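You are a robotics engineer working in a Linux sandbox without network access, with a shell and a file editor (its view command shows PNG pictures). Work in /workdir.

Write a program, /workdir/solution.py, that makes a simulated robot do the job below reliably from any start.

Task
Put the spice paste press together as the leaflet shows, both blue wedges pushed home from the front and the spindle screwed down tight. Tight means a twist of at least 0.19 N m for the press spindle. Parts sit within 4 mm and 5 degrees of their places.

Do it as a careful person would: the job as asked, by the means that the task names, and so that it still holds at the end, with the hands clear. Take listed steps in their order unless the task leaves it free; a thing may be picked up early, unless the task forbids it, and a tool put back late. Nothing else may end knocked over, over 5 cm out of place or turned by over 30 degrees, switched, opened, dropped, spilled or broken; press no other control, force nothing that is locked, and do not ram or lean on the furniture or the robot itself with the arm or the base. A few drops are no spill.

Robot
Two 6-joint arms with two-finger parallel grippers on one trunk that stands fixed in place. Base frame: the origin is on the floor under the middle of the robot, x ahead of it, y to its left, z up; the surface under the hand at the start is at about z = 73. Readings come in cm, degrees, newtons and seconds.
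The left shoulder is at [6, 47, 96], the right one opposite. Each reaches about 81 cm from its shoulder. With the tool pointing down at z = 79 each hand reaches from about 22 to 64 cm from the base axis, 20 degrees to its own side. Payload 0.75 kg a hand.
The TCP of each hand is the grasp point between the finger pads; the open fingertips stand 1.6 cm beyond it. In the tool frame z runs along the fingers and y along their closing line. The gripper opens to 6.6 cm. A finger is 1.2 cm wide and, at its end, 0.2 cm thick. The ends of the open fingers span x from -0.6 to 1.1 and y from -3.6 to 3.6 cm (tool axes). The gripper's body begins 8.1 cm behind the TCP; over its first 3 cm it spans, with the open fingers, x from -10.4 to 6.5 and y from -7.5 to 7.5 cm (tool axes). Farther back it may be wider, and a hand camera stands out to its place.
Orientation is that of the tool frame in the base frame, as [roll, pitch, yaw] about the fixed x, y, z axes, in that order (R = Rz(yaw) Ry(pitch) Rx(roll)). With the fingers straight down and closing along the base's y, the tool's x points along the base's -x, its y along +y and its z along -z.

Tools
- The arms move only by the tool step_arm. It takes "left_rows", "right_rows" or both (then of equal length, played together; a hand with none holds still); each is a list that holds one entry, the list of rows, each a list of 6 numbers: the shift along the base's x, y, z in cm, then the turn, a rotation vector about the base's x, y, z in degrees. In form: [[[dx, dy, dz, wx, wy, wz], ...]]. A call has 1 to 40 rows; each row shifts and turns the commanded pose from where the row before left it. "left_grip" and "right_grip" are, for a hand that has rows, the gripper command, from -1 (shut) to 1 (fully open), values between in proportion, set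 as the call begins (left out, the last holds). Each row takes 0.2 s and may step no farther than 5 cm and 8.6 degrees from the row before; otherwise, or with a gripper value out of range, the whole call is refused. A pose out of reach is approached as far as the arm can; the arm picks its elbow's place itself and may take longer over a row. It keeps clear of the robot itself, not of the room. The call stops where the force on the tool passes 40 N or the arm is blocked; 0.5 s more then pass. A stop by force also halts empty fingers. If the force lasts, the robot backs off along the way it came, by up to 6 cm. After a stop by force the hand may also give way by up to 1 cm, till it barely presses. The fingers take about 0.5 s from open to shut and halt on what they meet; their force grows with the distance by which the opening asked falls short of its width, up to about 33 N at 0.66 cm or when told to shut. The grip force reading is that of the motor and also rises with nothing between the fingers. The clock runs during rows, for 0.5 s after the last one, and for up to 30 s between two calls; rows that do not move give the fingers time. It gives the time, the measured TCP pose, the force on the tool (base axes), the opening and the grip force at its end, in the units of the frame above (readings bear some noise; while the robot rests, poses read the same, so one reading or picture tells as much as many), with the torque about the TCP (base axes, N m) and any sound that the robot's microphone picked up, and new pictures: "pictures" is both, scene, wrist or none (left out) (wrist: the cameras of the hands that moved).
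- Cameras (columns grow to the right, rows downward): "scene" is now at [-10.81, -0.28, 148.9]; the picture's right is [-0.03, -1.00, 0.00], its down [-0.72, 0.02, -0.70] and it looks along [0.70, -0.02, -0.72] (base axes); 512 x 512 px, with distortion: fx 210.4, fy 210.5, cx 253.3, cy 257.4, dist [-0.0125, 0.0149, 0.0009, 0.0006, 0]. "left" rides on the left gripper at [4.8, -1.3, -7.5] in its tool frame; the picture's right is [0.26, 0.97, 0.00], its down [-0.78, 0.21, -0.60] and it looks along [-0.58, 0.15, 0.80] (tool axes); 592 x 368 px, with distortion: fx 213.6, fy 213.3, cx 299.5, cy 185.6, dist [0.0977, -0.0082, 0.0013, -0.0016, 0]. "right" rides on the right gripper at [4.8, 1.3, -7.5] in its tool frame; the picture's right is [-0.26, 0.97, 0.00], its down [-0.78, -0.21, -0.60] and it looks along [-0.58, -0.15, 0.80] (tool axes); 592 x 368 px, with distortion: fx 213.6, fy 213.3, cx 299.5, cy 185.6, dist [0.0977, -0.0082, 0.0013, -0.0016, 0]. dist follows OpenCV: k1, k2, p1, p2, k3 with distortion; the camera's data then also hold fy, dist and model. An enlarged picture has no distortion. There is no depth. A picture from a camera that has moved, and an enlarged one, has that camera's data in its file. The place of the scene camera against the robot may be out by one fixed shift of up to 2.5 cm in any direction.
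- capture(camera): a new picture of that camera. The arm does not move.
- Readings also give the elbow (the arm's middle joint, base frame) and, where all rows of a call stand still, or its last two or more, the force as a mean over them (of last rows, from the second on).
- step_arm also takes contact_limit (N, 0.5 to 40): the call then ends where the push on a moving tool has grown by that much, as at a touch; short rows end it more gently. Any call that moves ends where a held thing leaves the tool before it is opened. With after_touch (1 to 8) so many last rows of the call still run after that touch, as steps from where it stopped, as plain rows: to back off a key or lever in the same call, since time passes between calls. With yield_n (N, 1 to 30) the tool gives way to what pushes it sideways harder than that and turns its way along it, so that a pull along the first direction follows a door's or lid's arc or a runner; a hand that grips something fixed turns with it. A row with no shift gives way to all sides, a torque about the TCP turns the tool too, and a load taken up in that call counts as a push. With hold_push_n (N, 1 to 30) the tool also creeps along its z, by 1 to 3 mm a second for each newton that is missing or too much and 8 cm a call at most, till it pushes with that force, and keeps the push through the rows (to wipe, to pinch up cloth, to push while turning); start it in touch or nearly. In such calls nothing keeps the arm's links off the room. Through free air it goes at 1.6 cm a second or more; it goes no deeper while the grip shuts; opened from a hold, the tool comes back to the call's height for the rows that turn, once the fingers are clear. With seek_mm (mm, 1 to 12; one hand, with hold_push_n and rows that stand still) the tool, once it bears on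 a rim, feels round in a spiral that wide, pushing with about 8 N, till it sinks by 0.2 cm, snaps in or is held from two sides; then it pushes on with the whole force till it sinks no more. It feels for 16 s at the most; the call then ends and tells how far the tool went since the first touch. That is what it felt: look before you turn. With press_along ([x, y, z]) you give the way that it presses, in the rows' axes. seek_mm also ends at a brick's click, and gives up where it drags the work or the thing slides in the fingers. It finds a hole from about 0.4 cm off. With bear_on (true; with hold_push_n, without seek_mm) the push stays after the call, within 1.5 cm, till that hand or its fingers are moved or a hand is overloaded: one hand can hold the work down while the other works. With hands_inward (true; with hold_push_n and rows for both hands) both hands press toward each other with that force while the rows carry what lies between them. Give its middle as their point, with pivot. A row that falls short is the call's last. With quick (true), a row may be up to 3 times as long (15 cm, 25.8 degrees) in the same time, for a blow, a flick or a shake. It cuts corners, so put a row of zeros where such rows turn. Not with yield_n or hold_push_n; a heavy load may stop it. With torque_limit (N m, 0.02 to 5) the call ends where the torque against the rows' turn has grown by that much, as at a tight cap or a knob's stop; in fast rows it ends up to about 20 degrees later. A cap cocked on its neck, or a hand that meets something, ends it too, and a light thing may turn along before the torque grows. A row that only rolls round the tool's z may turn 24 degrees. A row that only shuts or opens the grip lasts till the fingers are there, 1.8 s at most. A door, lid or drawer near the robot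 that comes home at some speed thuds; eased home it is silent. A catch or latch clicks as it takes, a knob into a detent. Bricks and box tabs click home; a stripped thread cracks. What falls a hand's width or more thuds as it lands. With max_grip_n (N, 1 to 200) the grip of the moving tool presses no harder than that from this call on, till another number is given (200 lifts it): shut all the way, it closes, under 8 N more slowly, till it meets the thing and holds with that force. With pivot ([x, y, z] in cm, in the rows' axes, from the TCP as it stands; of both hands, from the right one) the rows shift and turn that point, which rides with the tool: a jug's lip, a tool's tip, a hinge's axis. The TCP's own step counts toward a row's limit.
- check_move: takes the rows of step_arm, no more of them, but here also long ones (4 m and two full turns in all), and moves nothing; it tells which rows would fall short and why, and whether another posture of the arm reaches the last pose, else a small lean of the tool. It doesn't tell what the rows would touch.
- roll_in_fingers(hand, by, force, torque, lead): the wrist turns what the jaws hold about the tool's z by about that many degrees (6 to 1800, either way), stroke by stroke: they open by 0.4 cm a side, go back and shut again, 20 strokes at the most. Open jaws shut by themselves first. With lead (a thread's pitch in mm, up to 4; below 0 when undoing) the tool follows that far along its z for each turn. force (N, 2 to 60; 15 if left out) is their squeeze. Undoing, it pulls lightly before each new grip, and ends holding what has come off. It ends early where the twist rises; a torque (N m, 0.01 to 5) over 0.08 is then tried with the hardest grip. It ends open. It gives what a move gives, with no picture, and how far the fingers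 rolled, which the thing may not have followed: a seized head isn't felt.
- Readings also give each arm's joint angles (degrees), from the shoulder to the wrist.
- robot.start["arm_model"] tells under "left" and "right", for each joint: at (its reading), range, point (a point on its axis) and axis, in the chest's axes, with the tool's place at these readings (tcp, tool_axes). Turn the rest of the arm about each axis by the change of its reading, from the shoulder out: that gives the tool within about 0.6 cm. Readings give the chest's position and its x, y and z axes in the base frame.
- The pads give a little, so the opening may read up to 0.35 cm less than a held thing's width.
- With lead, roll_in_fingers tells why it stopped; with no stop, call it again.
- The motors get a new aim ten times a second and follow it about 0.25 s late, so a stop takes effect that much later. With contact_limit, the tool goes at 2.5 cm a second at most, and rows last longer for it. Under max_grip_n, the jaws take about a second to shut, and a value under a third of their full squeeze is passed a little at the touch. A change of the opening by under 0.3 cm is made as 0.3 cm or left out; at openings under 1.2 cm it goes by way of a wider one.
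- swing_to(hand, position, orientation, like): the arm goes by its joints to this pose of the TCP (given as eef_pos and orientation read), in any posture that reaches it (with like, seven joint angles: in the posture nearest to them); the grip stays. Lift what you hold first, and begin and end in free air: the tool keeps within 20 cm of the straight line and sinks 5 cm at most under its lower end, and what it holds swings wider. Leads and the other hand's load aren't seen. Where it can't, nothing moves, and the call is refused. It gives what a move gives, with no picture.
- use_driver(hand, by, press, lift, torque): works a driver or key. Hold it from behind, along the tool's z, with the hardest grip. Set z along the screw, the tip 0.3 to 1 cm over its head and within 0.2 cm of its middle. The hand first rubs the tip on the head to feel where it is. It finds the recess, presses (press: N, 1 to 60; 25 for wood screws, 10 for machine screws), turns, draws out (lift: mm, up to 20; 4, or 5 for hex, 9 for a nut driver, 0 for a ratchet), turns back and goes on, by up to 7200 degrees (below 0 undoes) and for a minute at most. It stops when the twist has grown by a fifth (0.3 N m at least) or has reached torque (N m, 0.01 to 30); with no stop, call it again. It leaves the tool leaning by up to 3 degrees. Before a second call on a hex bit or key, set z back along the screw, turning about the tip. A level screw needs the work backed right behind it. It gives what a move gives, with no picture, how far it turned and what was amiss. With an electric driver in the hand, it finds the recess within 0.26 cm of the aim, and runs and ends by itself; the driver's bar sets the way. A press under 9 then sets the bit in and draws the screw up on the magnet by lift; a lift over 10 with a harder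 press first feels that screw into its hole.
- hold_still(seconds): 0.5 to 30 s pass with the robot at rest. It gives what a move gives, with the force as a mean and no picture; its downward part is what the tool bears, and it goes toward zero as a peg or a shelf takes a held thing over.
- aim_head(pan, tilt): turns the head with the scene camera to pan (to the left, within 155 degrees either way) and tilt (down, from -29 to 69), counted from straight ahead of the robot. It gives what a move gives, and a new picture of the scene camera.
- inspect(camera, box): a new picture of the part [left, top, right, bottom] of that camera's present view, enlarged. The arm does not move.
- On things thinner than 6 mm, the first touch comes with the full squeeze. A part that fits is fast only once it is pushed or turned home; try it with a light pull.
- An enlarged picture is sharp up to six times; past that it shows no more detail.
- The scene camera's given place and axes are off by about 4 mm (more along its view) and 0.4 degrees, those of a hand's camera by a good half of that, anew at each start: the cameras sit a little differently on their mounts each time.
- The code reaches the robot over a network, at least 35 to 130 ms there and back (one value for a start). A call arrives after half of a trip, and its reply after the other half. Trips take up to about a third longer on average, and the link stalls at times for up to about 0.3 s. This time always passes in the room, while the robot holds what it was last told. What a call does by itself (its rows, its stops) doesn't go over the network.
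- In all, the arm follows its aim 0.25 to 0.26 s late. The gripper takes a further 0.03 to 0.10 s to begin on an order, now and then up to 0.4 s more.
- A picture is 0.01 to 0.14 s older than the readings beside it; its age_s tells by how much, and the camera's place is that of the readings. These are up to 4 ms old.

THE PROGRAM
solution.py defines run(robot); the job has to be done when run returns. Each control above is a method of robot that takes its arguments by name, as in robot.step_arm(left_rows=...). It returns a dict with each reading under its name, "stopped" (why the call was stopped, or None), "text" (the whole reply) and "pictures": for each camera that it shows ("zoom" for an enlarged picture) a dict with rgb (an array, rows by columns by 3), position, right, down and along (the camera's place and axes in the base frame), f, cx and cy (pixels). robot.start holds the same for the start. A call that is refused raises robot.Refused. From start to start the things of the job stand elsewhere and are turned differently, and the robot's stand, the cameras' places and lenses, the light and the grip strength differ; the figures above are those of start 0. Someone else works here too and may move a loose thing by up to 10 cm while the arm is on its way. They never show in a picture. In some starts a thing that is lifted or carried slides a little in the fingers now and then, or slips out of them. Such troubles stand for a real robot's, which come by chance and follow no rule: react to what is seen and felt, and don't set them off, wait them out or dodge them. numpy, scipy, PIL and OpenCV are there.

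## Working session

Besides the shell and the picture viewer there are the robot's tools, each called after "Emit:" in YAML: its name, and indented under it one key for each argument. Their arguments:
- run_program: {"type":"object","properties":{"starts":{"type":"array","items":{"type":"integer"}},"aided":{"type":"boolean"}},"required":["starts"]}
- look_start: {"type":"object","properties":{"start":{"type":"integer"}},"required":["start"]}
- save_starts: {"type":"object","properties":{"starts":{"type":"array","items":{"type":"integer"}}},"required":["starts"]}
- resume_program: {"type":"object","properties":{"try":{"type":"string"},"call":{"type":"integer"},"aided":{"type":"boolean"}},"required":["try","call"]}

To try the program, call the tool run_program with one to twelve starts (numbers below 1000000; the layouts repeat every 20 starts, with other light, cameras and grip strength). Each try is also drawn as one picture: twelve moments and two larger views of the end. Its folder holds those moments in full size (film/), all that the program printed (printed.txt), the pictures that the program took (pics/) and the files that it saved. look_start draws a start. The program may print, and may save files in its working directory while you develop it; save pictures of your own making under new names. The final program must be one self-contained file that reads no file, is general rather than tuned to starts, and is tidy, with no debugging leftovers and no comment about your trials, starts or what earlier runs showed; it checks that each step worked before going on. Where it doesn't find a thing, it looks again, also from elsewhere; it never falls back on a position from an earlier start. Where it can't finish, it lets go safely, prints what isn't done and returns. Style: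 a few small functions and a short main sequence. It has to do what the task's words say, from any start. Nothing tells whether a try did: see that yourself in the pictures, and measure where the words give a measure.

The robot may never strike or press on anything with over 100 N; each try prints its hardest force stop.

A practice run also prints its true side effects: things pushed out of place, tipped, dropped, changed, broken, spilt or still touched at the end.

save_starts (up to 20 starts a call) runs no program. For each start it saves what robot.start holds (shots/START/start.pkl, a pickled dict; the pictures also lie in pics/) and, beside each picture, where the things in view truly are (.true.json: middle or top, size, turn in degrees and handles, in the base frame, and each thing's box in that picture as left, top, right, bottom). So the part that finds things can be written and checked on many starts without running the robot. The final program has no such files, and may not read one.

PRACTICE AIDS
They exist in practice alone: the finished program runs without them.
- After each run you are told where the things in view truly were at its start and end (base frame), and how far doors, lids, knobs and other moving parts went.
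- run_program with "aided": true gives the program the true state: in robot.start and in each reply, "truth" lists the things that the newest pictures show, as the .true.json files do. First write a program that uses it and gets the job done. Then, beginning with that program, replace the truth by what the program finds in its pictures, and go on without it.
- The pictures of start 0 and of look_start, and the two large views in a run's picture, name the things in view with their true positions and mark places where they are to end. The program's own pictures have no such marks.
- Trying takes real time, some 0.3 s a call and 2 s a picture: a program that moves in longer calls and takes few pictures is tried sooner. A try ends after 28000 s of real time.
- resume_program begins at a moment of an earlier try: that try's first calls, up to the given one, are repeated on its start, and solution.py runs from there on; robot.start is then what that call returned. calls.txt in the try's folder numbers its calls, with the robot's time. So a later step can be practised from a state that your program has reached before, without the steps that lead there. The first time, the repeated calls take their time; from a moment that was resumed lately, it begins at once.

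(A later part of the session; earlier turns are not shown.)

```bash
cd /workdir; ls; wc -l src/*.py dev/*.py; cat src/a_geom.py src/b_models.py
```

```text
dev
pics
runs
shots
solution.py
src
start0
  201 src/a_geom.py
  133 src/b_models.py
  264 src/c_see.py
  123 src/d_arm.py
  178 src/e_cell.py
   94 src/f_plan.py
  123 src/g_job.py
    7 dev/build.py
   68 dev/debug.py
   12 dev/draw.py
  120 dev/hdr.py
    6 dev/lib.py
   13 dev/mont.py
   52 dev/pmodels.py
   12 dev/t1.py
 1406 total
import itertools

import cv2
import numpy as np
from scipy.linalg import block_diag
from scipy.spatial import ConvexHull
from scipy.spatial.transform import Rotation


class Failed(Exception):
    """A step could not be done."""


# ---------------------------------------------------------------- poses (4 x 4, cm and degrees)

def pose(shift=(0, 0, 0), turn=(0, 0, 0)):
    T = np.eye(4)
    T[:3, :3] = cv2.Rodrigues(np.radians(np.array(turn, float)))[0]
    T[:3, 3] = shift
    return T


def at(x=0.0, y=0.0, z=0.0):
    return pose((x, y, z))


def rot(x=0.0, y=0.0, z=0.0):
    return pose(turn=(x, y, z))


def inv(T):
    return np.linalg.inv(T)


def apply(T, points):
    return np.asarray(points, float) @ T[:3, :3].T + T[:3, 3]


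def twist(T):
    """The shift and the rotation vector of a pose."""
    return np.r_[T[:3, 3], Rotation.from_matrix(T[:3, :3]).as_rotvec(degrees=True)]


def step_between(A, B):
    """The shift and the turn, in the base's axes, that lead from pose A to pose B."""
    return np.r_[B[:3, 3] - A[:3, 3], twist(B @ inv(A))[3:]]


def stepped(T, step):
    """Pose T shifted, and turned about its own origin, in the base's axes."""
    moved = pose(turn=step[3:]) @ T
    moved[:3, 3] = T[:3, 3] + step[:3]
    return moved


def distance(A, B):
    """How far two poses differ, in cm; ten degrees count as one cm."""
    return norm(norm(step_between(A, B).reshape(2, 3)) * (1, 0.1))


def yaw_of(T):
    return np.degrees(np.arctan2(T[1, 0] - T[0, 1], T[0, 0] + T[1, 1]))


def tilt_of(T):
    return np.degrees(np.arccos(np.clip(T[2, 2], -1, 1)))


def norm(v):
    return np.linalg.norm(v, axis=-1)


def unit(v):
    return v / (norm(v)[..., None] + 1e-12)


# ---------------------------------------------------------------- shapes

class Solid:
    """A convex piece of a part. Its edges are rounded by the given radius."""

    def __init__(self, corners, colour=None, radius=0.0):
        self.corners, self.colour, self.radius = np.array(corners, float), colour, radius
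        hull = ConvexHull(self.corners)
        self.planes = hull.equations[np.unique(hull.equations.round(4) + 0.0, axis=0, return_index=True)[1]]
        self.edges = []
        for face, neighbours in enumerate(hull.neighbors):
            for k, other in enumerate(neighbours):
                n1, n2 = hull.equations[face, :3], hull.equations[other, :3]
                if face < other and n1 @ n2 < 0.9999:
                    self.edges.append((*np.delete(hull.simplices[face], k), n1, n2))


def span(a):
    return (-a, a) if np.isscalar(a) else a


def corners(x, y, z):
    """Corners of a box; each side is a range, or a half width about zero."""
    return list(itertools.product(span(x), span(y), span(z)))


def box(x, y, z, colour=None, radius=0.0):
    return Solid(corners(x, y, z), colour, radius)


def loft(sections, colour=None):
    """The hull of level rectangles, each given by its two sides and its height."""
    return Solid([c for x, y, z in sections for c in corners(x, y, [z])], colour)


def drum(r, z, colour=None, radius=0.0, x=0.0, y=0.0, sides=20):
    a = np.arange(sides) * 2 * np.pi / sides
    return Solid([(x + r * np.cos(t), y + r * np.sin(t), h) for t in a for h in z], colour, radius)


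def mirrored(solids, axis):
    flip = np.where(np.arange(3) == "xyz".index(axis), -1, 1)
    return solids + [Solid(s.corners * flip, s.colour, s.radius) for s in solids]


class Shape:
    """A union of solids, with points sampled along the edges that show on it."""

    def __init__(self, solids, pitch=0.25):
        self.solids = solids
        self.planes = np.vstack([s.planes for s in solids])
        self.first = np.cumsum([0] + [len(s.planes) for s in solids[:-1]])
        self.corners = np.vstack([s.corners for s in solids])
        self.middle = (self.corners.min(0) + self.corners.max(0)) / 2
        self.size = norm(self.corners - self.middle).max()
        rows = []
        for k, s in enumerate(solids):
            for i, j, n1, n2 in s.edges:
                a, b = s.corners[i], s.corners[j]
                count = max(1, int(norm(b - a) / pitch))
                for t in (np.arange(count) + 0.5) / count:
                    rows.append([*(a + t * (b - a)), *unit(b - a), *n1, *n2, k, i, j, t])
        rows = np.array(rows).reshape(-1, 16)
        beside = unit(np.cross(rows[:, 3:6], rows[:, 6:9]))
        around = [rows[:, :3] + 0.02 * (np.cos(a) * rows[:, 6:9] + np.sin(a) * beside)
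                  for a in np.arange(0.1, 2 * np.pi, np.pi / 16)]
        filled = sum(self.contains(p) for p in around) / 32
        bend = np.arccos(np.clip((rows[:, 6:9] * rows[:, 9:12]).sum(1), -1, 1)) / (2 * np.pi)
        convex, hollow = abs(filled - 0.5 + bend) < 0.04, (filled > 0.6) & (filled < 0.9)
        rows, self.hollow = rows[convex | hollow], hollow[convex | hollow]
        self.points, self.along, self.n1, self.n2 = np.split(rows[:, :12], 4, axis=1)
        self.radius = np.array([solids[int(k)].radius for k in rows[:, 12]])
        self.colour = np.array([solids[int(k)].colour for k in rows[:, 12]])
        self.source = rows[:, 12:]
        samples = np.vstack([[s.corners.mean(0) for s in solids], self.corners, self.points])
        self.probes = samples[np.unique(samples // 0.6, axis=0, return_index=True)[1]]

    def distance(self, points):
        """How far points lie outside the shape, at least; below zero inside."""
        heights = points @ self.planes[:, :3].T + self.planes[:, 3]
        return np.maximum.reduceat(heights, self.first, axis=1).min(1)

    def contains(self, points):
        return self.distance(points) < 0

    def hides(self, eye, points, margin=0.0):
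        """Which points the shape, grown by the margin, hides from the eye."""
        rays = points - eye
        near = norm(np.cross(unit(rays), self.middle - eye)) < self.size + 2 * margin
        slope = rays[near] @ self.planes[:, :3].T
        with np.errstate(divide="ignore", invalid="ignore"):
            t = (margin - self.planes[:, :3] @ eye - self.planes[:, 3]) / slope
        enter = np.maximum.reduceat(np.where(slope < 0, t, 0), self.first, axis=1)
        leave = np.minimum.reduceat(np.where(slope >= 0, t, 1), self.first, axis=1)
        near[near] = (np.maximum(enter, 0) < np.minimum(leave, 1)).any(1)
        return near


class Body:
    """A thing, hand or camera, with its pose relative to what carries it."""

    def __init__(self, name, shape=None, local=np.eye(4), parent=None, margin=-0.02):
        self.name, self.shape, self.local, self.parent, self.margin = name, shape, local, parent, margin

    @property
    def world(self):
        return self.parent.world @ self.local if self.parent else self.local

    def put(self, world, parent=None):
        self.parent = parent
        self.local = inv(parent.world) @ world if parent else world

    def rides_on(self, other):
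        return self is other or (self.parent is not None and self.parent.rides_on(other))


def clearance(shapes, bodies):
    """The least gap, up to 3 cm, between shapes at their poses and the bodies."""
    gap = 3.0
    for (shape, T), body in itertools.product(shapes, bodies):
        across = inv(body.world) @ T
        if body.shape.distance(apply(across, [shape.middle]))[0] < shape.size + gap:
            gap = min(gap, body.shape.distance(apply(across, shape.probes)).min(),
                      shape.distance(apply(inv(across), body.shape.probes)).min())
    return gap


# ---------------------------------------------------------------- the press and the hands
# Each part is drawn as it sits in the press: x to the back, y to the left, origin under its middle.

def base_shape():
    def cleat(x, y):
        return loft([(x, y, 3.4), (x, y, 3.95), (np.add(x, (0.2, -0.2)), np.add(y, (0.2, -0.2)), 4.43)], "brass")

    post = [box(1.3, (8.9, 11.1), (3.1, 11.2), "mahogany", 0.1),
            box(0.8, (9.1, 10.9), (11.2, 13.12), "mahogany"),
            box(0.8, (9.1, 9.55), (13.12, 14.02), "mahogany"),
            box(0.8, (10.45, 10.9), (13.12, 14.02), "mahogany"),
            loft([(0.8, (9.1, 10.9), 14.02), (0.8, (9.1, 10.9), 14.7), (0.53, (9.33, 10.67), 15.4)], "mahogany")]
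    cleats = mirrored([cleat((5.3, 6.08), (4.53, 6.5)), cleat((2.73, 4.7), (7.6, 8.38))], "x")
    return Shape([box(7, 12, (0, 3.1), "mahogany", 0.3), box(6.6, 8.7, (3.1, 3.4), "black")]
                 + mirrored(post + cleats, "y"))


def frame_shape():
    sections = ((0.26, 0), (0.26, 3.13), (0.35, 3.4))
    cheeks = [loft([((4.4, 4.8), (slot, 7.1), z) for slot, z in sections], "pine"),
              loft([((slot, 4.4), (6.7, 7.1), z) for slot, z in sections], "pine")]
    return Shape(mirrored([box((4.8, 5.2), 7.5, (0, 3.4), "pine")], "x")
                 + mirrored([box(4.8, (7.1, 7.5), (0, 3.4), "pine")] + mirrored(cheeks, "x"), "y"))


def long_shape():
    return Shape(mirrored([box(0.2, (0.26, 7.05), (0, 3.4), "steel")], "y") + [box(0.2, 0.26, (0, 1.7), "steel")])


def short_shape():
    return Shape(mirrored([box((0.26, 4.75), 0.2, (0, 3.4), "steel")], "x") + [box(0.26, 0.2, (1.7, 3.4), "steel")])


def block_shape(colour):
    return Shape([box(2.0, 3.15, (0, 2.18), colour), box(0.6, 1.6, (2.18, 4.58), colour, 0.12)])


def plate_shape():
    prongs = mirrored(mirrored([box((1.43, 2.4), (8.75, 10.8), (0, 0.7), "steel")], "x"), "y")
    return Shape([box(3.3, 8.75, (0, 0.7), "steel"), drum(1.3, (0.7, 2.28), "brass")] + prongs)


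def beam_shape():
    end = [box(2, (10.98, 12.2), (0, 1.98), "mahogany")] + mirrored([box((0.89, 2), (9.01, 10.98), (0, 1.98), "mahogany")], "x")
    return Shape([box(2, 9.01, (0, 1.98), "mahogany"), drum(1.3, (1.98, 2.3), "brass")] + mirrored(end, "y"))


def wedge_shape():
    shaft = [c for x, y in ((-0.9, 0.35), (2.15, 0.35), (2.9, 0.18)) for c in corners([x], y, (0, 0.7))]
    return Shape([box((-2.9, -0.9), 0.7, (0, 1.9), "blue", 0.1), Solid(shaft, "blue")])


def spindle_shape():
    lobes = [drum(0.78, (4.6, 6.2), "black", 0.15, 1.63 * np.sin(a), 1.63 * np.cos(a), 12)
             for a in np.arange(6) * np.pi / 3]
    return Shape([drum(2.08, (4.6, 6.2), "black", 0.15, sides=24), drum(0.55, (0, 3), "steel"),
                  drum(1.1, (3, 3.4), "steel"), drum(0.55, (3.4, 4.6), "steel")] + lobes)


def finger_shape(side):
    sections = (((-0.3, 1.05), 0.15, 1.6), ((-1.9, 2.8), 2.3, -3.8), ((-2.1, 3.1), 2.5, -4.8), ((-1.6, 2.6), 2.5, -7))
    return Shape([loft([(x, (0, side * thick), z) for x, thick, z in sections])])


def hand_shape(camera_y):
    """The gripper without its fingers: rail, motor, wrist, camera and the housing opposite the camera."""
    return Shape([box((-2, 2.4), 7.3, (-9.6, -7)), box((-3.8, 2), 2.4, (-14, -8.8)), box(3.2, 3.2, (-23, -14)),
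                  box((4.1, 6.4), (camera_y - 1.1, camera_y + 1.1), (-9.3, -7.1)),
                  box((-11.5, -3.8), 2.4, (-14, -9.6))], pitch=0.6)


class Thing(Body):
    """Something on the table. Its turns about z are those that leave it looking the same; its rests
    are the ways it can lie; a grip is a point for the pads, the axis they close along, and the width."""

    def __init__(self, name, shape, turns=(0, 180), rests=(np.eye(4),), grips=()):
        super().__init__(name, shape, margin=-0.02)
        self.turns, self.rests, self.grips = turns, rests, grips


class Part(Thing):
    """A part that goes to its seat on its host. It comes from the way out; at the entry, that far
    out, it first meets its guides."""

    def __init__(self, name, shape, host, seat, entry, way_out=(0, 0, 1), **more):
        super().__init__(name, shape, **more)
        self.host, self.seat, self.entry, self.way_out = host, at(*seat), entry, np.array(way_out)

    def goal(self, gap=0.0, turn=0.0):
        """The pose so far before the seat."""
        return self.host.world @ self.seat @ at(*gap * self.way_out) @ rot(z=turn)


X, Y, Z = np.eye(3)


def press_parts():
    """The base, and the parts in the leaflet's order."""
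    base = Thing("base", base_shape(), grips=[((0, y, z), axis, width) for y in (-10, 10) for z in (5.3, 6, 6.7)
                                              for axis, width in ((Y, 2.2), (X, 2.6))])
    frame = Part("mould frame", frame_shape(), base, (0, 0, 3.4), 1.05,
                 grips=[((x, y, 3.2), X, 0.8) for x in (-4.8, 4.8) for y in (-2.5, 2.5)]
                 + [((x, y, 3.2), Y, 0.8) for x in (-2.2, 2.2) for y in (-7.1, 7.1)])
    long = Part("long divider", long_shape(), frame, (0, 0, 0), 3.4, grips=[((0, y, 3.2), X, 0.4) for y in (-2.4, 2.4)])
    short = Part("short divider", short_shape(), frame, (0, 0, 0), 3.4, grips=[((x, 0, 3.2), Y, 0.4) for x in (-2.1, 2.1)])
    blocks = [Part(colour + " block", block_shape(colour), frame, (x, y, 0), 3.4, grips=[((0, 0, 4.3), X, 1.2)])
              for colour, y in (("red", 3.45), ("black", -3.45)) for x in (2.3, -2.3)]
    plate = Part("pressure plate", plate_shape(), base, (0, 0, 8.0), 3.2, grips=[((0, 0, 2.65), axis, 2.6) for axis in (X, Y)])
    beam = Part("beam", beam_shape(), base, (0, 0, 11.2), 4.2, grips=[((0, 0, 2.0), X, 4.0)])
    wedges = [Part("wedge", wedge_shape(), base, (0.1, y, 13.2), 3.8, -X, turns=(0,), grips=[((-2, 0, 1.75), Y, 1.4)])
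              for y in (-10, 10)]
    spindle = Part("spindle", spindle_shape(), beam, (0, 0, -0.9), 3.2, turns=range(0, 360, 60), rests=[at(z=1)],
                   grips=[((0, 0, 5.7), axis, width) for axis, width in ((X, 4.2), (Y, 4.8))])
    return base, [frame, long, short, *blocks, plate, beam, *wedges, spindle]


def fixtures(parts, boards):
    """The rails that the dividers stand in and the spindle's holder, where those parts were found."""
    def rails(x, y, axis):
        return Shape(mirrored([box(x, y, (0, 1.05), "oak", 0.1)], axis))

    shapes = {"long divider": rails((0.22, 1.02), 5, "x"), "short divider": rails(3.5, (0.22, 1.02), "y"),
              "spindle": Shape(mirrored([box((0.6, 1.78), 1.78, (-1, 2.98), "oak")], "x")
                               + mirrored([box(0.6, (0.6, 1.78), (-1, 2.98), "oak")], "y"))}
    bodies = []
    for part in (p for p in parts if p.name in shapes):
        board = min(boards, key=lambda b: norm(b.world[:2, 3] - part.world[:2, 3]))
        yaw = yaw_of(board.world) + 90 * round((yaw_of(part.world) - yaw_of(board.world)) / 90)
        bodies.append(Body("fixture", shapes[part.name]))
        bodies[-1].put(at(*part.world[:3, 3]) @ rot(z=yaw), board)
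    return bodies
```

```bash
cd /workdir; cat src/c_see.py src/d_arm.py
```

```text
# ---------------------------------------------------------------- pictures and edge fitting

# Logarithms of red to green, blue to green and brightness, each against the table top's.
COLOURS = {"oak": (0.37, -0.2, -0.1), "pine": (0.3, -0.19, 0.1), "steel": (0.24, -0.01, -0.25),
           "mahogany": (0.48, -0.12, -0.73), "black": (0.2, 0.05, -1.1), "red": (0.89, -0.17, -0.77),
           "blue": (-0.14, 0.51, -0.28)}


def camera_pose(data):
    T = at(*data["position"])
    T[:3, :3] = Rotation.from_matrix(np.c_[data["right"], data["down"], data["along"]]).as_matrix()
    return T


def stitched(tiles):
    """One picture out of several enlargements from the same camera pose."""
    f = min(t["f"] for t in tiles)
    centres = np.array([(t["cx"], t["cy"]) for t in tiles]) * [[f / t["f"]] for t in tiles]
    sizes = np.array([t["rgb"].shape[1::-1] for t in tiles]) * [[f / t["f"]] for t in tiles]
    centre = centres.max(0)
    size = (centre - centres + sizes).max(0).astype(int)
    rgb = np.zeros((size[1], size[0], 3), np.uint8)
    for t, own in zip(tiles, centres):
        cv2.warpAffine(t["rgb"], np.c_[np.eye(2) * f / t["f"], centre - own], size.tolist(), rgb,
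                       borderMode=cv2.BORDER_TRANSPARENT)
    return {**tiles[0], "rgb": rgb, "f": f, "cx": centre[0], "cy": centre[1]}


def edge_strength(slope, brightness):
    return np.clip((slope / (brightness + 40) - 0.04) / 0.16, 0, 1)


def widened(image, reach):
    disc = cv2.getStructuringElement(cv2.MORPH_ELLIPSE, (2 * reach + 1,) * 2)
    return cv2.GaussianBlur(cv2.dilate(image, disc), (0, 0), 0.5 * reach)


class Picture:
    """A picture and the camera (a Body) that took it."""

    def __init__(self, data, camera):
        self.camera = camera
        self.rgb = cv2.GaussianBlur(data["rgb"].astype(np.float32), (0, 0), 0.7)
        self.focus = np.array([data["f"], data.get("fy", data["f"])])
        self.centre = np.array([data["cx"], data["cy"]])
        self.dist = data.get("dist", np.zeros(5))
        self.extent = np.array(self.rgb.shape[1::-1])

    def pixels(self, points):
        """Pixels of points that are given in the camera's frame."""
        xy = points[..., :2] / np.maximum(points[..., 2:], 0.5)
        if np.any(self.dist):
            k1, k2, p1, p2, _ = self.dist
            x, y, r2 = xy[..., 0], xy[..., 1], np.minimum((xy ** 2).sum(-1), 4)
            radial = 1 + k1 * r2 + k2 * r2 ** 2
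            xy = np.stack([x * radial + 2 * p1 * x * y + p2 * (r2 + 2 * x * x),
                           y * radial + 2 * p2 * x * y + p1 * (r2 + 2 * y * y)], -1)
        return xy * self.focus + self.centre

    def project(self, points):
        return self.pixels(apply(inv(self.camera.world), points))

    def shows(self, uv, border=3):
        return ((uv > border) & (uv < self.extent - 1 - border)).all(-1)

    def colours(self, uv):
        flat = uv.reshape(len(uv), -1, 2).astype(np.float32)
        found = cv2.remap(self.rgb, flat, None, cv2.INTER_LINEAR, borderMode=cv2.BORDER_REPLICATE)
        return found.reshape(*uv.shape[:-1], 3)

    def sample(self, image, uv, *layer):
        u, v = np.moveaxis(np.clip(uv + 0.5, 0, self.extent - 1).astype(np.int32), -1, 0)
        return image[(*layer, v, u)]

    def colour_map(self, name, table_colour):
        """How well each pixel fits the named colour, from 0 to 1."""
        r, g, b = np.moveaxis(np.log((self.rgb + 12) / (np.float32(table_colour) + 12)), 2, 0)
        gaps = (np.stack([r - g, b - g, (r + g + b) / 3], -1) - COLOURS[name]) / (0.09, 0.08, 0.45)
        fits = np.exp(-0.5 * (gaps ** 2).sum(-1)).astype(np.float32)
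        return cv2.GaussianBlur(cv2.morphologyEx(fits, cv2.MORPH_OPEN, np.ones((4, 4))), (0, 0), 2)

    def edge_maps(self, reach, known=()):
        """For each of six directions, how clear an edge across it lies within reach of each pixel.
        The known edges are left out."""
        gx, gy = (cv2.Sobel(self.rgb, -1, *order, scale=0.25) for order in ((1, 0), (0, 1)))
        slopes = np.float32([norm(np.cos(a) * gx + np.sin(a) * gy) for a in np.arange(6) * np.pi / 6])
        steepest = slopes.max(0) + 1e-6
        strength = edge_strength(steepest, self.rgb.mean(2))
        for uv in (uv for edges in known for uv in edges.uv):
            cv2.circle(strength, np.round(uv).astype(int).tolist(), 3, 0, -1)
        maps = np.array([widened(strength * (slope / steepest) ** 6, reach) for slope in slopes])
        return maps - 0.6 * maps.mean(0)

    def rate(self, maps, uv, normals, colour=None, outline=None):
        """How well each row of edge points lies on the edge maps, with the colour inside its outline
        and not outside. Rare directions count more."""
        direction = np.round(np.arctan2(normals[:, 1], normals[:, 0]) * 6 / np.pi).astype(int) % 6
        weight = np.bincount(direction)[direction] ** -0.5
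        score = self.sample(maps, uv, direction)
        if colour is not None:
            beside = np.float32(6 * normals)
            score = 0.6 * score + outline * (self.sample(colour, uv - beside) - 0.7 * self.sample(colour, uv + beside))
        return (score * self.shows(uv)) @ weight / weight.sum()


class Edges:
    """The edge points of a body that a picture should show, and the edges found beside them."""

    def __init__(self, picture, body, others=(), spacing=4.0, border=3):
        self.picture, self.body = picture, body
        shape, to_camera = body.shape, inv(picture.camera.world) @ body.world
        eye = inv(to_camera)[:3, 3]
        view = unit(eye - shape.points)
        facing = np.stack([(view * shape.n1).sum(1), (view * shape.n2).sum(1)])
        outline = (facing.prod(0) < 0) & ~shape.hollow
        sharp = ((shape.n1 * shape.n2).sum(1) < 0.85) & (shape.radius < 0.13)
        crease = sharp & np.where(shape.hollow, facing.max(0) > 0.1, facing.min(0) > 0.05)
        seen = apply(to_camera, shape.points)
        index = np.flatnonzero((outline | crease) & (seen[:, 2] > 3) & picture.shows(picture.pixels(seen), border))
        probes = apply(body.world, shape.points[index] + 0.05 * view[index])
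        for other in {body, *others} if len(index) else ():
            back = inv(other.world)
            margin = -0.02 if other is body else other.margin
            shown = ~other.shape.hides(apply(back, picture.camera.world[:3, 3]), apply(back, probes), margin)
            index, probes = index[shown], probes[shown]
        inward = -(shape.n1 + shape.n2)[index]
        out = unit(np.cross(shape.along[index], view[index]))
        out *= np.where((out * inward).sum(1) > 0, -1, 1)[:, None]
        depth = inward / (1 + (shape.n1 * shape.n2).sum(1))[index, None]
        rounding = np.where(outline[index, None], depth + out, 0) * shape.radius[index, None]
        points = shape.points[index] + rounding
        uv, ahead, outside = (picture.pixels(apply(to_camera, points + d))
                              for d in (0, 0.01 * shape.along[index], 0.01 * out))
        normal = unit(ahead - uv) @ [[0, 1], [-1, 0]]
        normal *= np.sign((normal * (outside - uv)).sum(1))[:, None]
        keep = np.unique(np.c_[uv // spacing, shape.source[index, :3]], axis=0, return_index=True)[1]
        keep = keep[norm(ahead - uv)[keep] > 0.002 * picture.focus[0] / seen[index[keep], 2]]
        self.index, self.points, self.uv, self.normal = index[keep], points[keep], uv[keep], normal[keep]
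        self.bounds = outline[self.index] & (shape.colour[self.index] == shape.solids[0].colour)

    def search(self, width):
        """Finds the colour edges along each point's normal, with their strengths."""
        s = np.arange(-int(width) - 3, int(width) + 4.0)
        tangent = self.normal @ [[0, 1], [-1, 0]]
        line = self.uv[:, None] + s[:, None] * self.normal[:, None]
        profile = sum(self.picture.colours(line + k * tangent[:, None]) for k in (-2, -1, 0, 1, 2)) / 5
        slope = norm(profile[:, 2:] - profile[:, :-2])
        before, here, after = slope[:, :-2], slope[:, 1:-1], slope[:, 2:]
        peak = (here > before) & (here >= after) & self.picture.shows(line[:, 2:-2], 1)
        self.offsets = s[2:-2] + np.where(peak, 0.5 * (after - before) / (2 * here - before - after + 1e-6), 0)
        self.strength = peak * edge_strength(here, profile[:, 2:-2].mean(2))

    def misses(self, blur):
        """How far the found edges lie from the points now, in pixels, and how much each counts."""
        uv = self.picture.project(apply(self.body.world, self.points))
        gap = self.offsets - ((uv - self.uv) * self.normal).sum(1)[:, None]
        weight = self.strength * np.exp(-0.5 * (gap / blur) ** 2)
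        total = weight.sum(1) + 1e-9
        return (weight * gap).sum(1) / total, total / (total + 0.15)

    def slopes(self, frames):
        """How the points move along their normals for each cm and degree of each frame's own twist."""
        world = apply(self.body.world, self.points)
        uv = self.picture.project(world)
        grad = np.stack([((self.picture.project(world + 0.01 * axis) - uv) * self.normal).sum(1) / 0.01
                         for axis in np.eye(3)], 1)
        columns = np.zeros((len(world), len(frames), 6))
        for k, frame in enumerate(frames):
            sign = self.body.rides_on(frame) - self.picture.camera.rides_on(frame)
            if sign:
                own = sign * grad @ frame.world[:3, :3]
                columns[:, k] = np.c_[own, np.radians(np.cross(apply(inv(frame.world), world), own))]
        return columns.reshape(len(world), -1)


def spread(*sigmas):
    """The covariance of a twist whose six numbers vary independently."""
    return np.diag(np.maximum(sigmas, 1e-4) ** 2)


def fit(pictures, bodies, free, others=(), blurs=(4.0, 2.0, 1.2, 0.8), expected=None):
    """Moves the free frames, each within its covariance about its expected pose, until the bodies'
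    edges lie on those in the pictures. Gives the edges and the covariances that remain."""
    expected = {frame: frame.local for frame in free} | (expected or {})
    prior = block_diag(*(np.linalg.inv(cov) for cov in free.values()))
    for blur in blurs:
        found = [Edges(p, b, [*bodies, *others]) for p in pictures for b in bodies]
        found = [e for e in found if len(e.points)]
        for e in found:
            e.search(3 * blur)
            e.jacobian = e.slopes(free)
        for _ in range(5):
            A = prior
            b = -prior @ np.concatenate([twist(inv(expected[frame]) @ frame.local) for frame in free])
            for e in found:
                miss, weight = e.misses(blur)
                weighted = e.jacobian.T * weight / (1.5 * blur) ** 2
                A, b = A + weighted @ e.jacobian, b + weighted @ miss
            for frame, change in zip(free, np.linalg.solve(A, b).reshape(-1, 6)):
                frame.local = frame.local @ pose(change[:3], change[3:])
    cov = np.linalg.inv(A)
    return found, {frame: cov[6 * k:6 * k + 6, 6 * k:6 * k + 6] for k, frame in enumerate(free)}


def agreement(found, bodies=None):
    """The share of the bodies' edge points that lie on an edge in the pictures; few points count less."""
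    weights = [e.misses(0.8)[1] for e in found if bodies is None or e.body in bodies]
    return sum(w.sum() for w in weights) / (sum(map(len, weights)) + 6)


def likely_twists(picture, bodies, others, frame, cov, count):
    """Searches the frame's covariance for the twists that lay the bodies best on the picture's edges."""
    found = [Edges(picture, b, [*bodies, *others], spacing=7) for b in bodies]
    points = np.vstack([apply(inv(frame.world) @ e.body.world, e.points) for e in found])
    if len(points) < 10:
        return np.zeros((1, 6))
    few = slice(None, None, len(points) // 200 + 1)
    points, normals = points[few], np.vstack([e.normal for e in found])[few]
    sign = -1 if picture.camera.rides_on(frame) else 1
    random, twists = np.random.default_rng(0), np.zeros((1, 6))
    for scale, reach in ((1.3, 9), (0.3, 4)):
        twists = np.vstack([twists, np.resize(twists, (3000, 6)) + scale * random.multivariate_normal(np.zeros(6), cov, 3000)])
        moved = points + sign * (twists[:, None, :3] + np.cross(np.radians(twists[:, None, 3:]), points))
        score = picture.rate(picture.edge_maps(reach), picture.project(apply(frame.world, moved)), normals)
        twists = twists[np.argsort(0.003 * (twists @ np.linalg.inv(cov) * twists).sum(1) - score)[:40]]
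    return distinct(twists, lambda a, b: norm(a[:3] - b[:3]) + 0.2 * norm(a[3:] - b[3:]) > 0.8, count)


def best_fit(pictures, bodies, others, frame, cov, guesses=3):
    """Moves one frame, from wherever in its covariance it may be, to where the bodies fit best.
    Gives the agreement."""
    expected, results = frame.local, []
    for change in likely_twists(pictures[0], bodies, others, frame, cov, guesses) if guesses else [np.zeros(6)]:
        frame.local = expected @ pose(change[:3], change[3:])
        found, _ = fit(pictures, bodies, {frame: cov}, others, (3, 1.5, 0.9), {frame: expected})
        results.append((agreement(found), frame.local))
    quality, frame.local = max(results, key=lambda r: r[0])
    return quality


def likely_poses(picture, maps, colour, body, attitudes, places, count=10):
    """The poses, out of the attitudes at the places, that lay the body best on the edge maps."""
    rated, to_camera = [], inv(picture.camera.world)
    tiles = np.unique(places[:, :2] // 36, axis=0, return_inverse=True)[1].ravel()
    for tile, attitude in itertools.product(set(tiles), attitudes):
        near = places[tiles == tile]
        e = Edges(picture, Body(body.name, body.shape, at(*near.mean(0)) @ attitude), border=-np.inf)
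        if len(e.points) >= 10:
            few = slice(None, None, len(e.points) // 70 + 1)
            seen = np.float32(apply(to_camera @ attitude, e.points[few])) + np.float32(near @ to_camera[:3, :3].T)[:, None]
            score = picture.rate(maps, picture.pixels(seen), e.normal[few], colour, e.bounds[few])
            rated += [(score[i], at(*near[i]) @ attitude) for i in np.argsort(-score)[:10]]
    poses = [T for _, T in sorted(rated, key=lambda r: -r[0])]
    return distinct(poses, lambda A, B: norm(apply(A, body.shape.corners) - apply(B, body.shape.corners)).max() > 1.1, count)


def distinct(ranked, differ, count):
    chosen = []
    for item in ranked:
        if len(chosen) < count and all(differ(item, other) for other in chosen):
            chosen.append(item)
    return chosen


# ---------------------------------------------------------------- the arms

LINKS = ((0, 0, 0), (0, 0, 0), (5.955, 0, 30), (0, 0, 30), (0, 0, 0), (0, 0, 0))
AXES = np.array([Z, Y, Y, Z, Y, Z])
TOOL = 19.97                                            # from the wrist's centre to the TCP
LIMITS = np.array([(-170, -100, 24, -165, 12, -170), (170, 68, 170, 165, 122, 170)])
FRICTION = np.array([0.2, 1.2, 0.45, 0.3, 0.3, 0.22])   # how far each joint trails its command, in degrees
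OPEN = 6.6
# What may be wrong in an arm's readings: each joint's zero, its sag under load, the arm's place against
# the scene camera, the camera's place on the hand, and a rest that holds only nearby.
ERRORS = np.r_[[1.3] * 6, [1.2] * 6, [1.3] * 3, [0.15] * 3, 0.25, 0.25, 0.25, 0.6, 0.6, 0.6]


class Arm:
    """An arm's kinematics, its command, and what its camera has taught about its readings."""

    def __init__(self, side, start):
        self.side, self.held = side, None
        self.shoulder = np.add(start["chest position"], start["arm_model"][side]["point"][1])
        self.hand = Body(side + " hand", hand_shape(-1.3 if side == "left" else 1.3), margin=0.6)
        self.fingers = [Body("finger", finger_shape(s), parent=self.hand, margin=0.2) for s in (1, -1)]
        self.grasp = Body("grasp", parent=self.hand)
        self.errors, self.cov = np.zeros(len(ERRORS)), np.diag(ERRORS ** 2)
        self.read(start)
        self.command, self.bias, self.learnt_at = self.joints, np.zeros(6), self.joints

    def read(self, reading):
        self.reported = at(*reading[self.side + "_eef_pos"])
        self.reported[:3, :3] = Rotation.from_euler("xyz", reading[self.side + "_orientation"], degrees=True).as_matrix()
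        self.joints, self.width = self.inverse(self.reported), reading[self.side + "_width"]
        self.hand.local = self.reported @ self.correction(self.joints)
        for finger, sign in zip(self.fingers, (1, -1)):
            finger.local = at(y=sign * self.width / 2)

    def links(self, joints):
        """The frames of the six joints and of the tool."""
        frames = [at(*self.shoulder)]
        for link, axis, angle in zip(LINKS, AXES, joints):
            frames.append(frames[-1] @ pose(link, axis * angle))
        return np.array(frames[1:] + [frames[-1] @ at(z=TOOL)])

    def inverse(self, T):
        wrist = T[:3, 3] - TOOL * T[:3, 2] - self.shoulder
        upper, fore, crook = norm(LINKS[2]), LINKS[3][2], np.arctan2(LINKS[2][0], LINKS[2][2])
        elbow = np.arccos(np.clip((wrist @ wrist - upper ** 2 - fore ** 2) / (2 * upper * fore), -1, 1))
        lean = np.arctan2(norm(wrist[:2]), wrist[2]) - np.arctan2(fore * np.sin(elbow), upper + fore * np.cos(elbow))
        arm = np.degrees([np.arctan2(wrist[1], wrist[0]), lean - crook, elbow + crook])
        R = (rot(z=arm[0]) @ rot(y=arm[1] + arm[2])).T @ T
        return np.r_[arm, np.degrees(np.arctan2([R[1, 2], norm(R[:2, 2]), R[2, 1]], [R[0, 2], R[2, 2], -R[2, 0]]))]

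    def effects(self, joints):
        """How each of the errors moves the tool, in the tool's own axes."""
        frames = self.links(joints)
        tcp, R = frames[6, :3, 3], frames[6, :3, :3]
        axes = np.einsum("nij,nj->ni", frames[:6, :3, :3], AXES)
        turns = np.c_[np.radians(np.cross(axes, tcp - frames[:6, :3, 3])) @ R, axes @ R].T
        levers = -np.cross(axes, tcp - 10 * R[:, 2] - frames[:6, :3, 3])[:, 2] / (40, 40, 30, 10, 10, 10)
        return np.c_[turns, turns * levers, np.r_[R.T, np.zeros((3, 3))], np.eye(6, 3), np.eye(6)]

    def correction(self, joints):
        error = self.effects(joints) @ self.errors
        return pose(error[:3], error[3:])

    def pose_at(self, joints):
        return self.links(joints)[6] @ self.correction(joints)

    def joints_for(self, T):
        """The joints' readings that truly put the tool at T."""
        joints = self.inverse(T)
        for _ in range(2):
            joints = self.inverse(T @ inv(self.correction(joints)))
        return joints

    def slack(self, T):
        """How many degrees the joints stay within their limits with the tool at T."""
        for solve in (self.inverse, self.joints_for):
            joints = solve(T)
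            slack = min((joints - LIMITS[0]).min(), (LIMITS[1] - joints).min())
            if slack < -12:
                break
        return slack

    def doubt(self):
        """The covariance of the hand's pose, grown with the way it has come since the last look."""
        kept = np.exp(-0.02 - norm(self.joints - self.learnt_at) / 60)
        scale = np.r_[np.ones(len(ERRORS) - 6), np.full(6, kept)]
        self.errors, self.learnt_at = self.errors * scale, self.joints
        self.cov = self.cov * np.outer(scale, scale) + np.diag((1 - scale ** 2) * ERRORS ** 2)
        self.hand.local = self.reported @ self.correction(self.joints)
        H = self.effects(self.joints)
        return H @ self.cov @ H.T

    def learn(self, cov):
        """Takes over the hand's pose as a picture has shown it, with its covariance."""
        H = self.effects(self.joints)
        before = H @ self.cov @ H.T
        gain = self.cov @ H.T @ np.linalg.inv(before)
        self.errors = self.errors + gain @ (twist(inv(self.reported) @ self.hand.local) - H @ self.errors)
        self.cov = self.cov - gain @ (before - cov) @ gain.T

    def path_to(self, T, straight, count):
        """Joint angles from here to T, along a straight line or as the joints go."""
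        if not straight:
            return np.linspace(self.joints, self.joints_for(T), count + 1)
        way = step_between(self.hand.world, T)
        return np.array([self.joints] + [self.joints_for(stepped(self.hand.world, way * (k + 1) / count)) for k in range(count)])

    def poses_to(self, T, straight, count):
        return [self.pose_at(joints) for joints in self.path_to(T, straight, count)]

    def rows(self, path):
        """The rows that lead the joints along the path; the first takes up their friction."""
        way = path[-1] - self.joints
        lead = self.bias + FRICTION * np.sign(way) * (abs(way) > 0.2 * FRICTION)
        poses = [self.links(joints)[6] for joints in (self.command, *(path + lead))]
        self.command = path[-1] + lead
        return [step_between(A, B).tolist() for A, B in zip(poses, poses[1:])]

    def shapes(self, T, width):
        """The gripper's shapes and their poses with the tool at T."""
        return [(self.hand.shape, T)] + [(f.shape, T @ at(y=s * width / 2)) for f, s in zip(self.fingers, (1, -1))]
```

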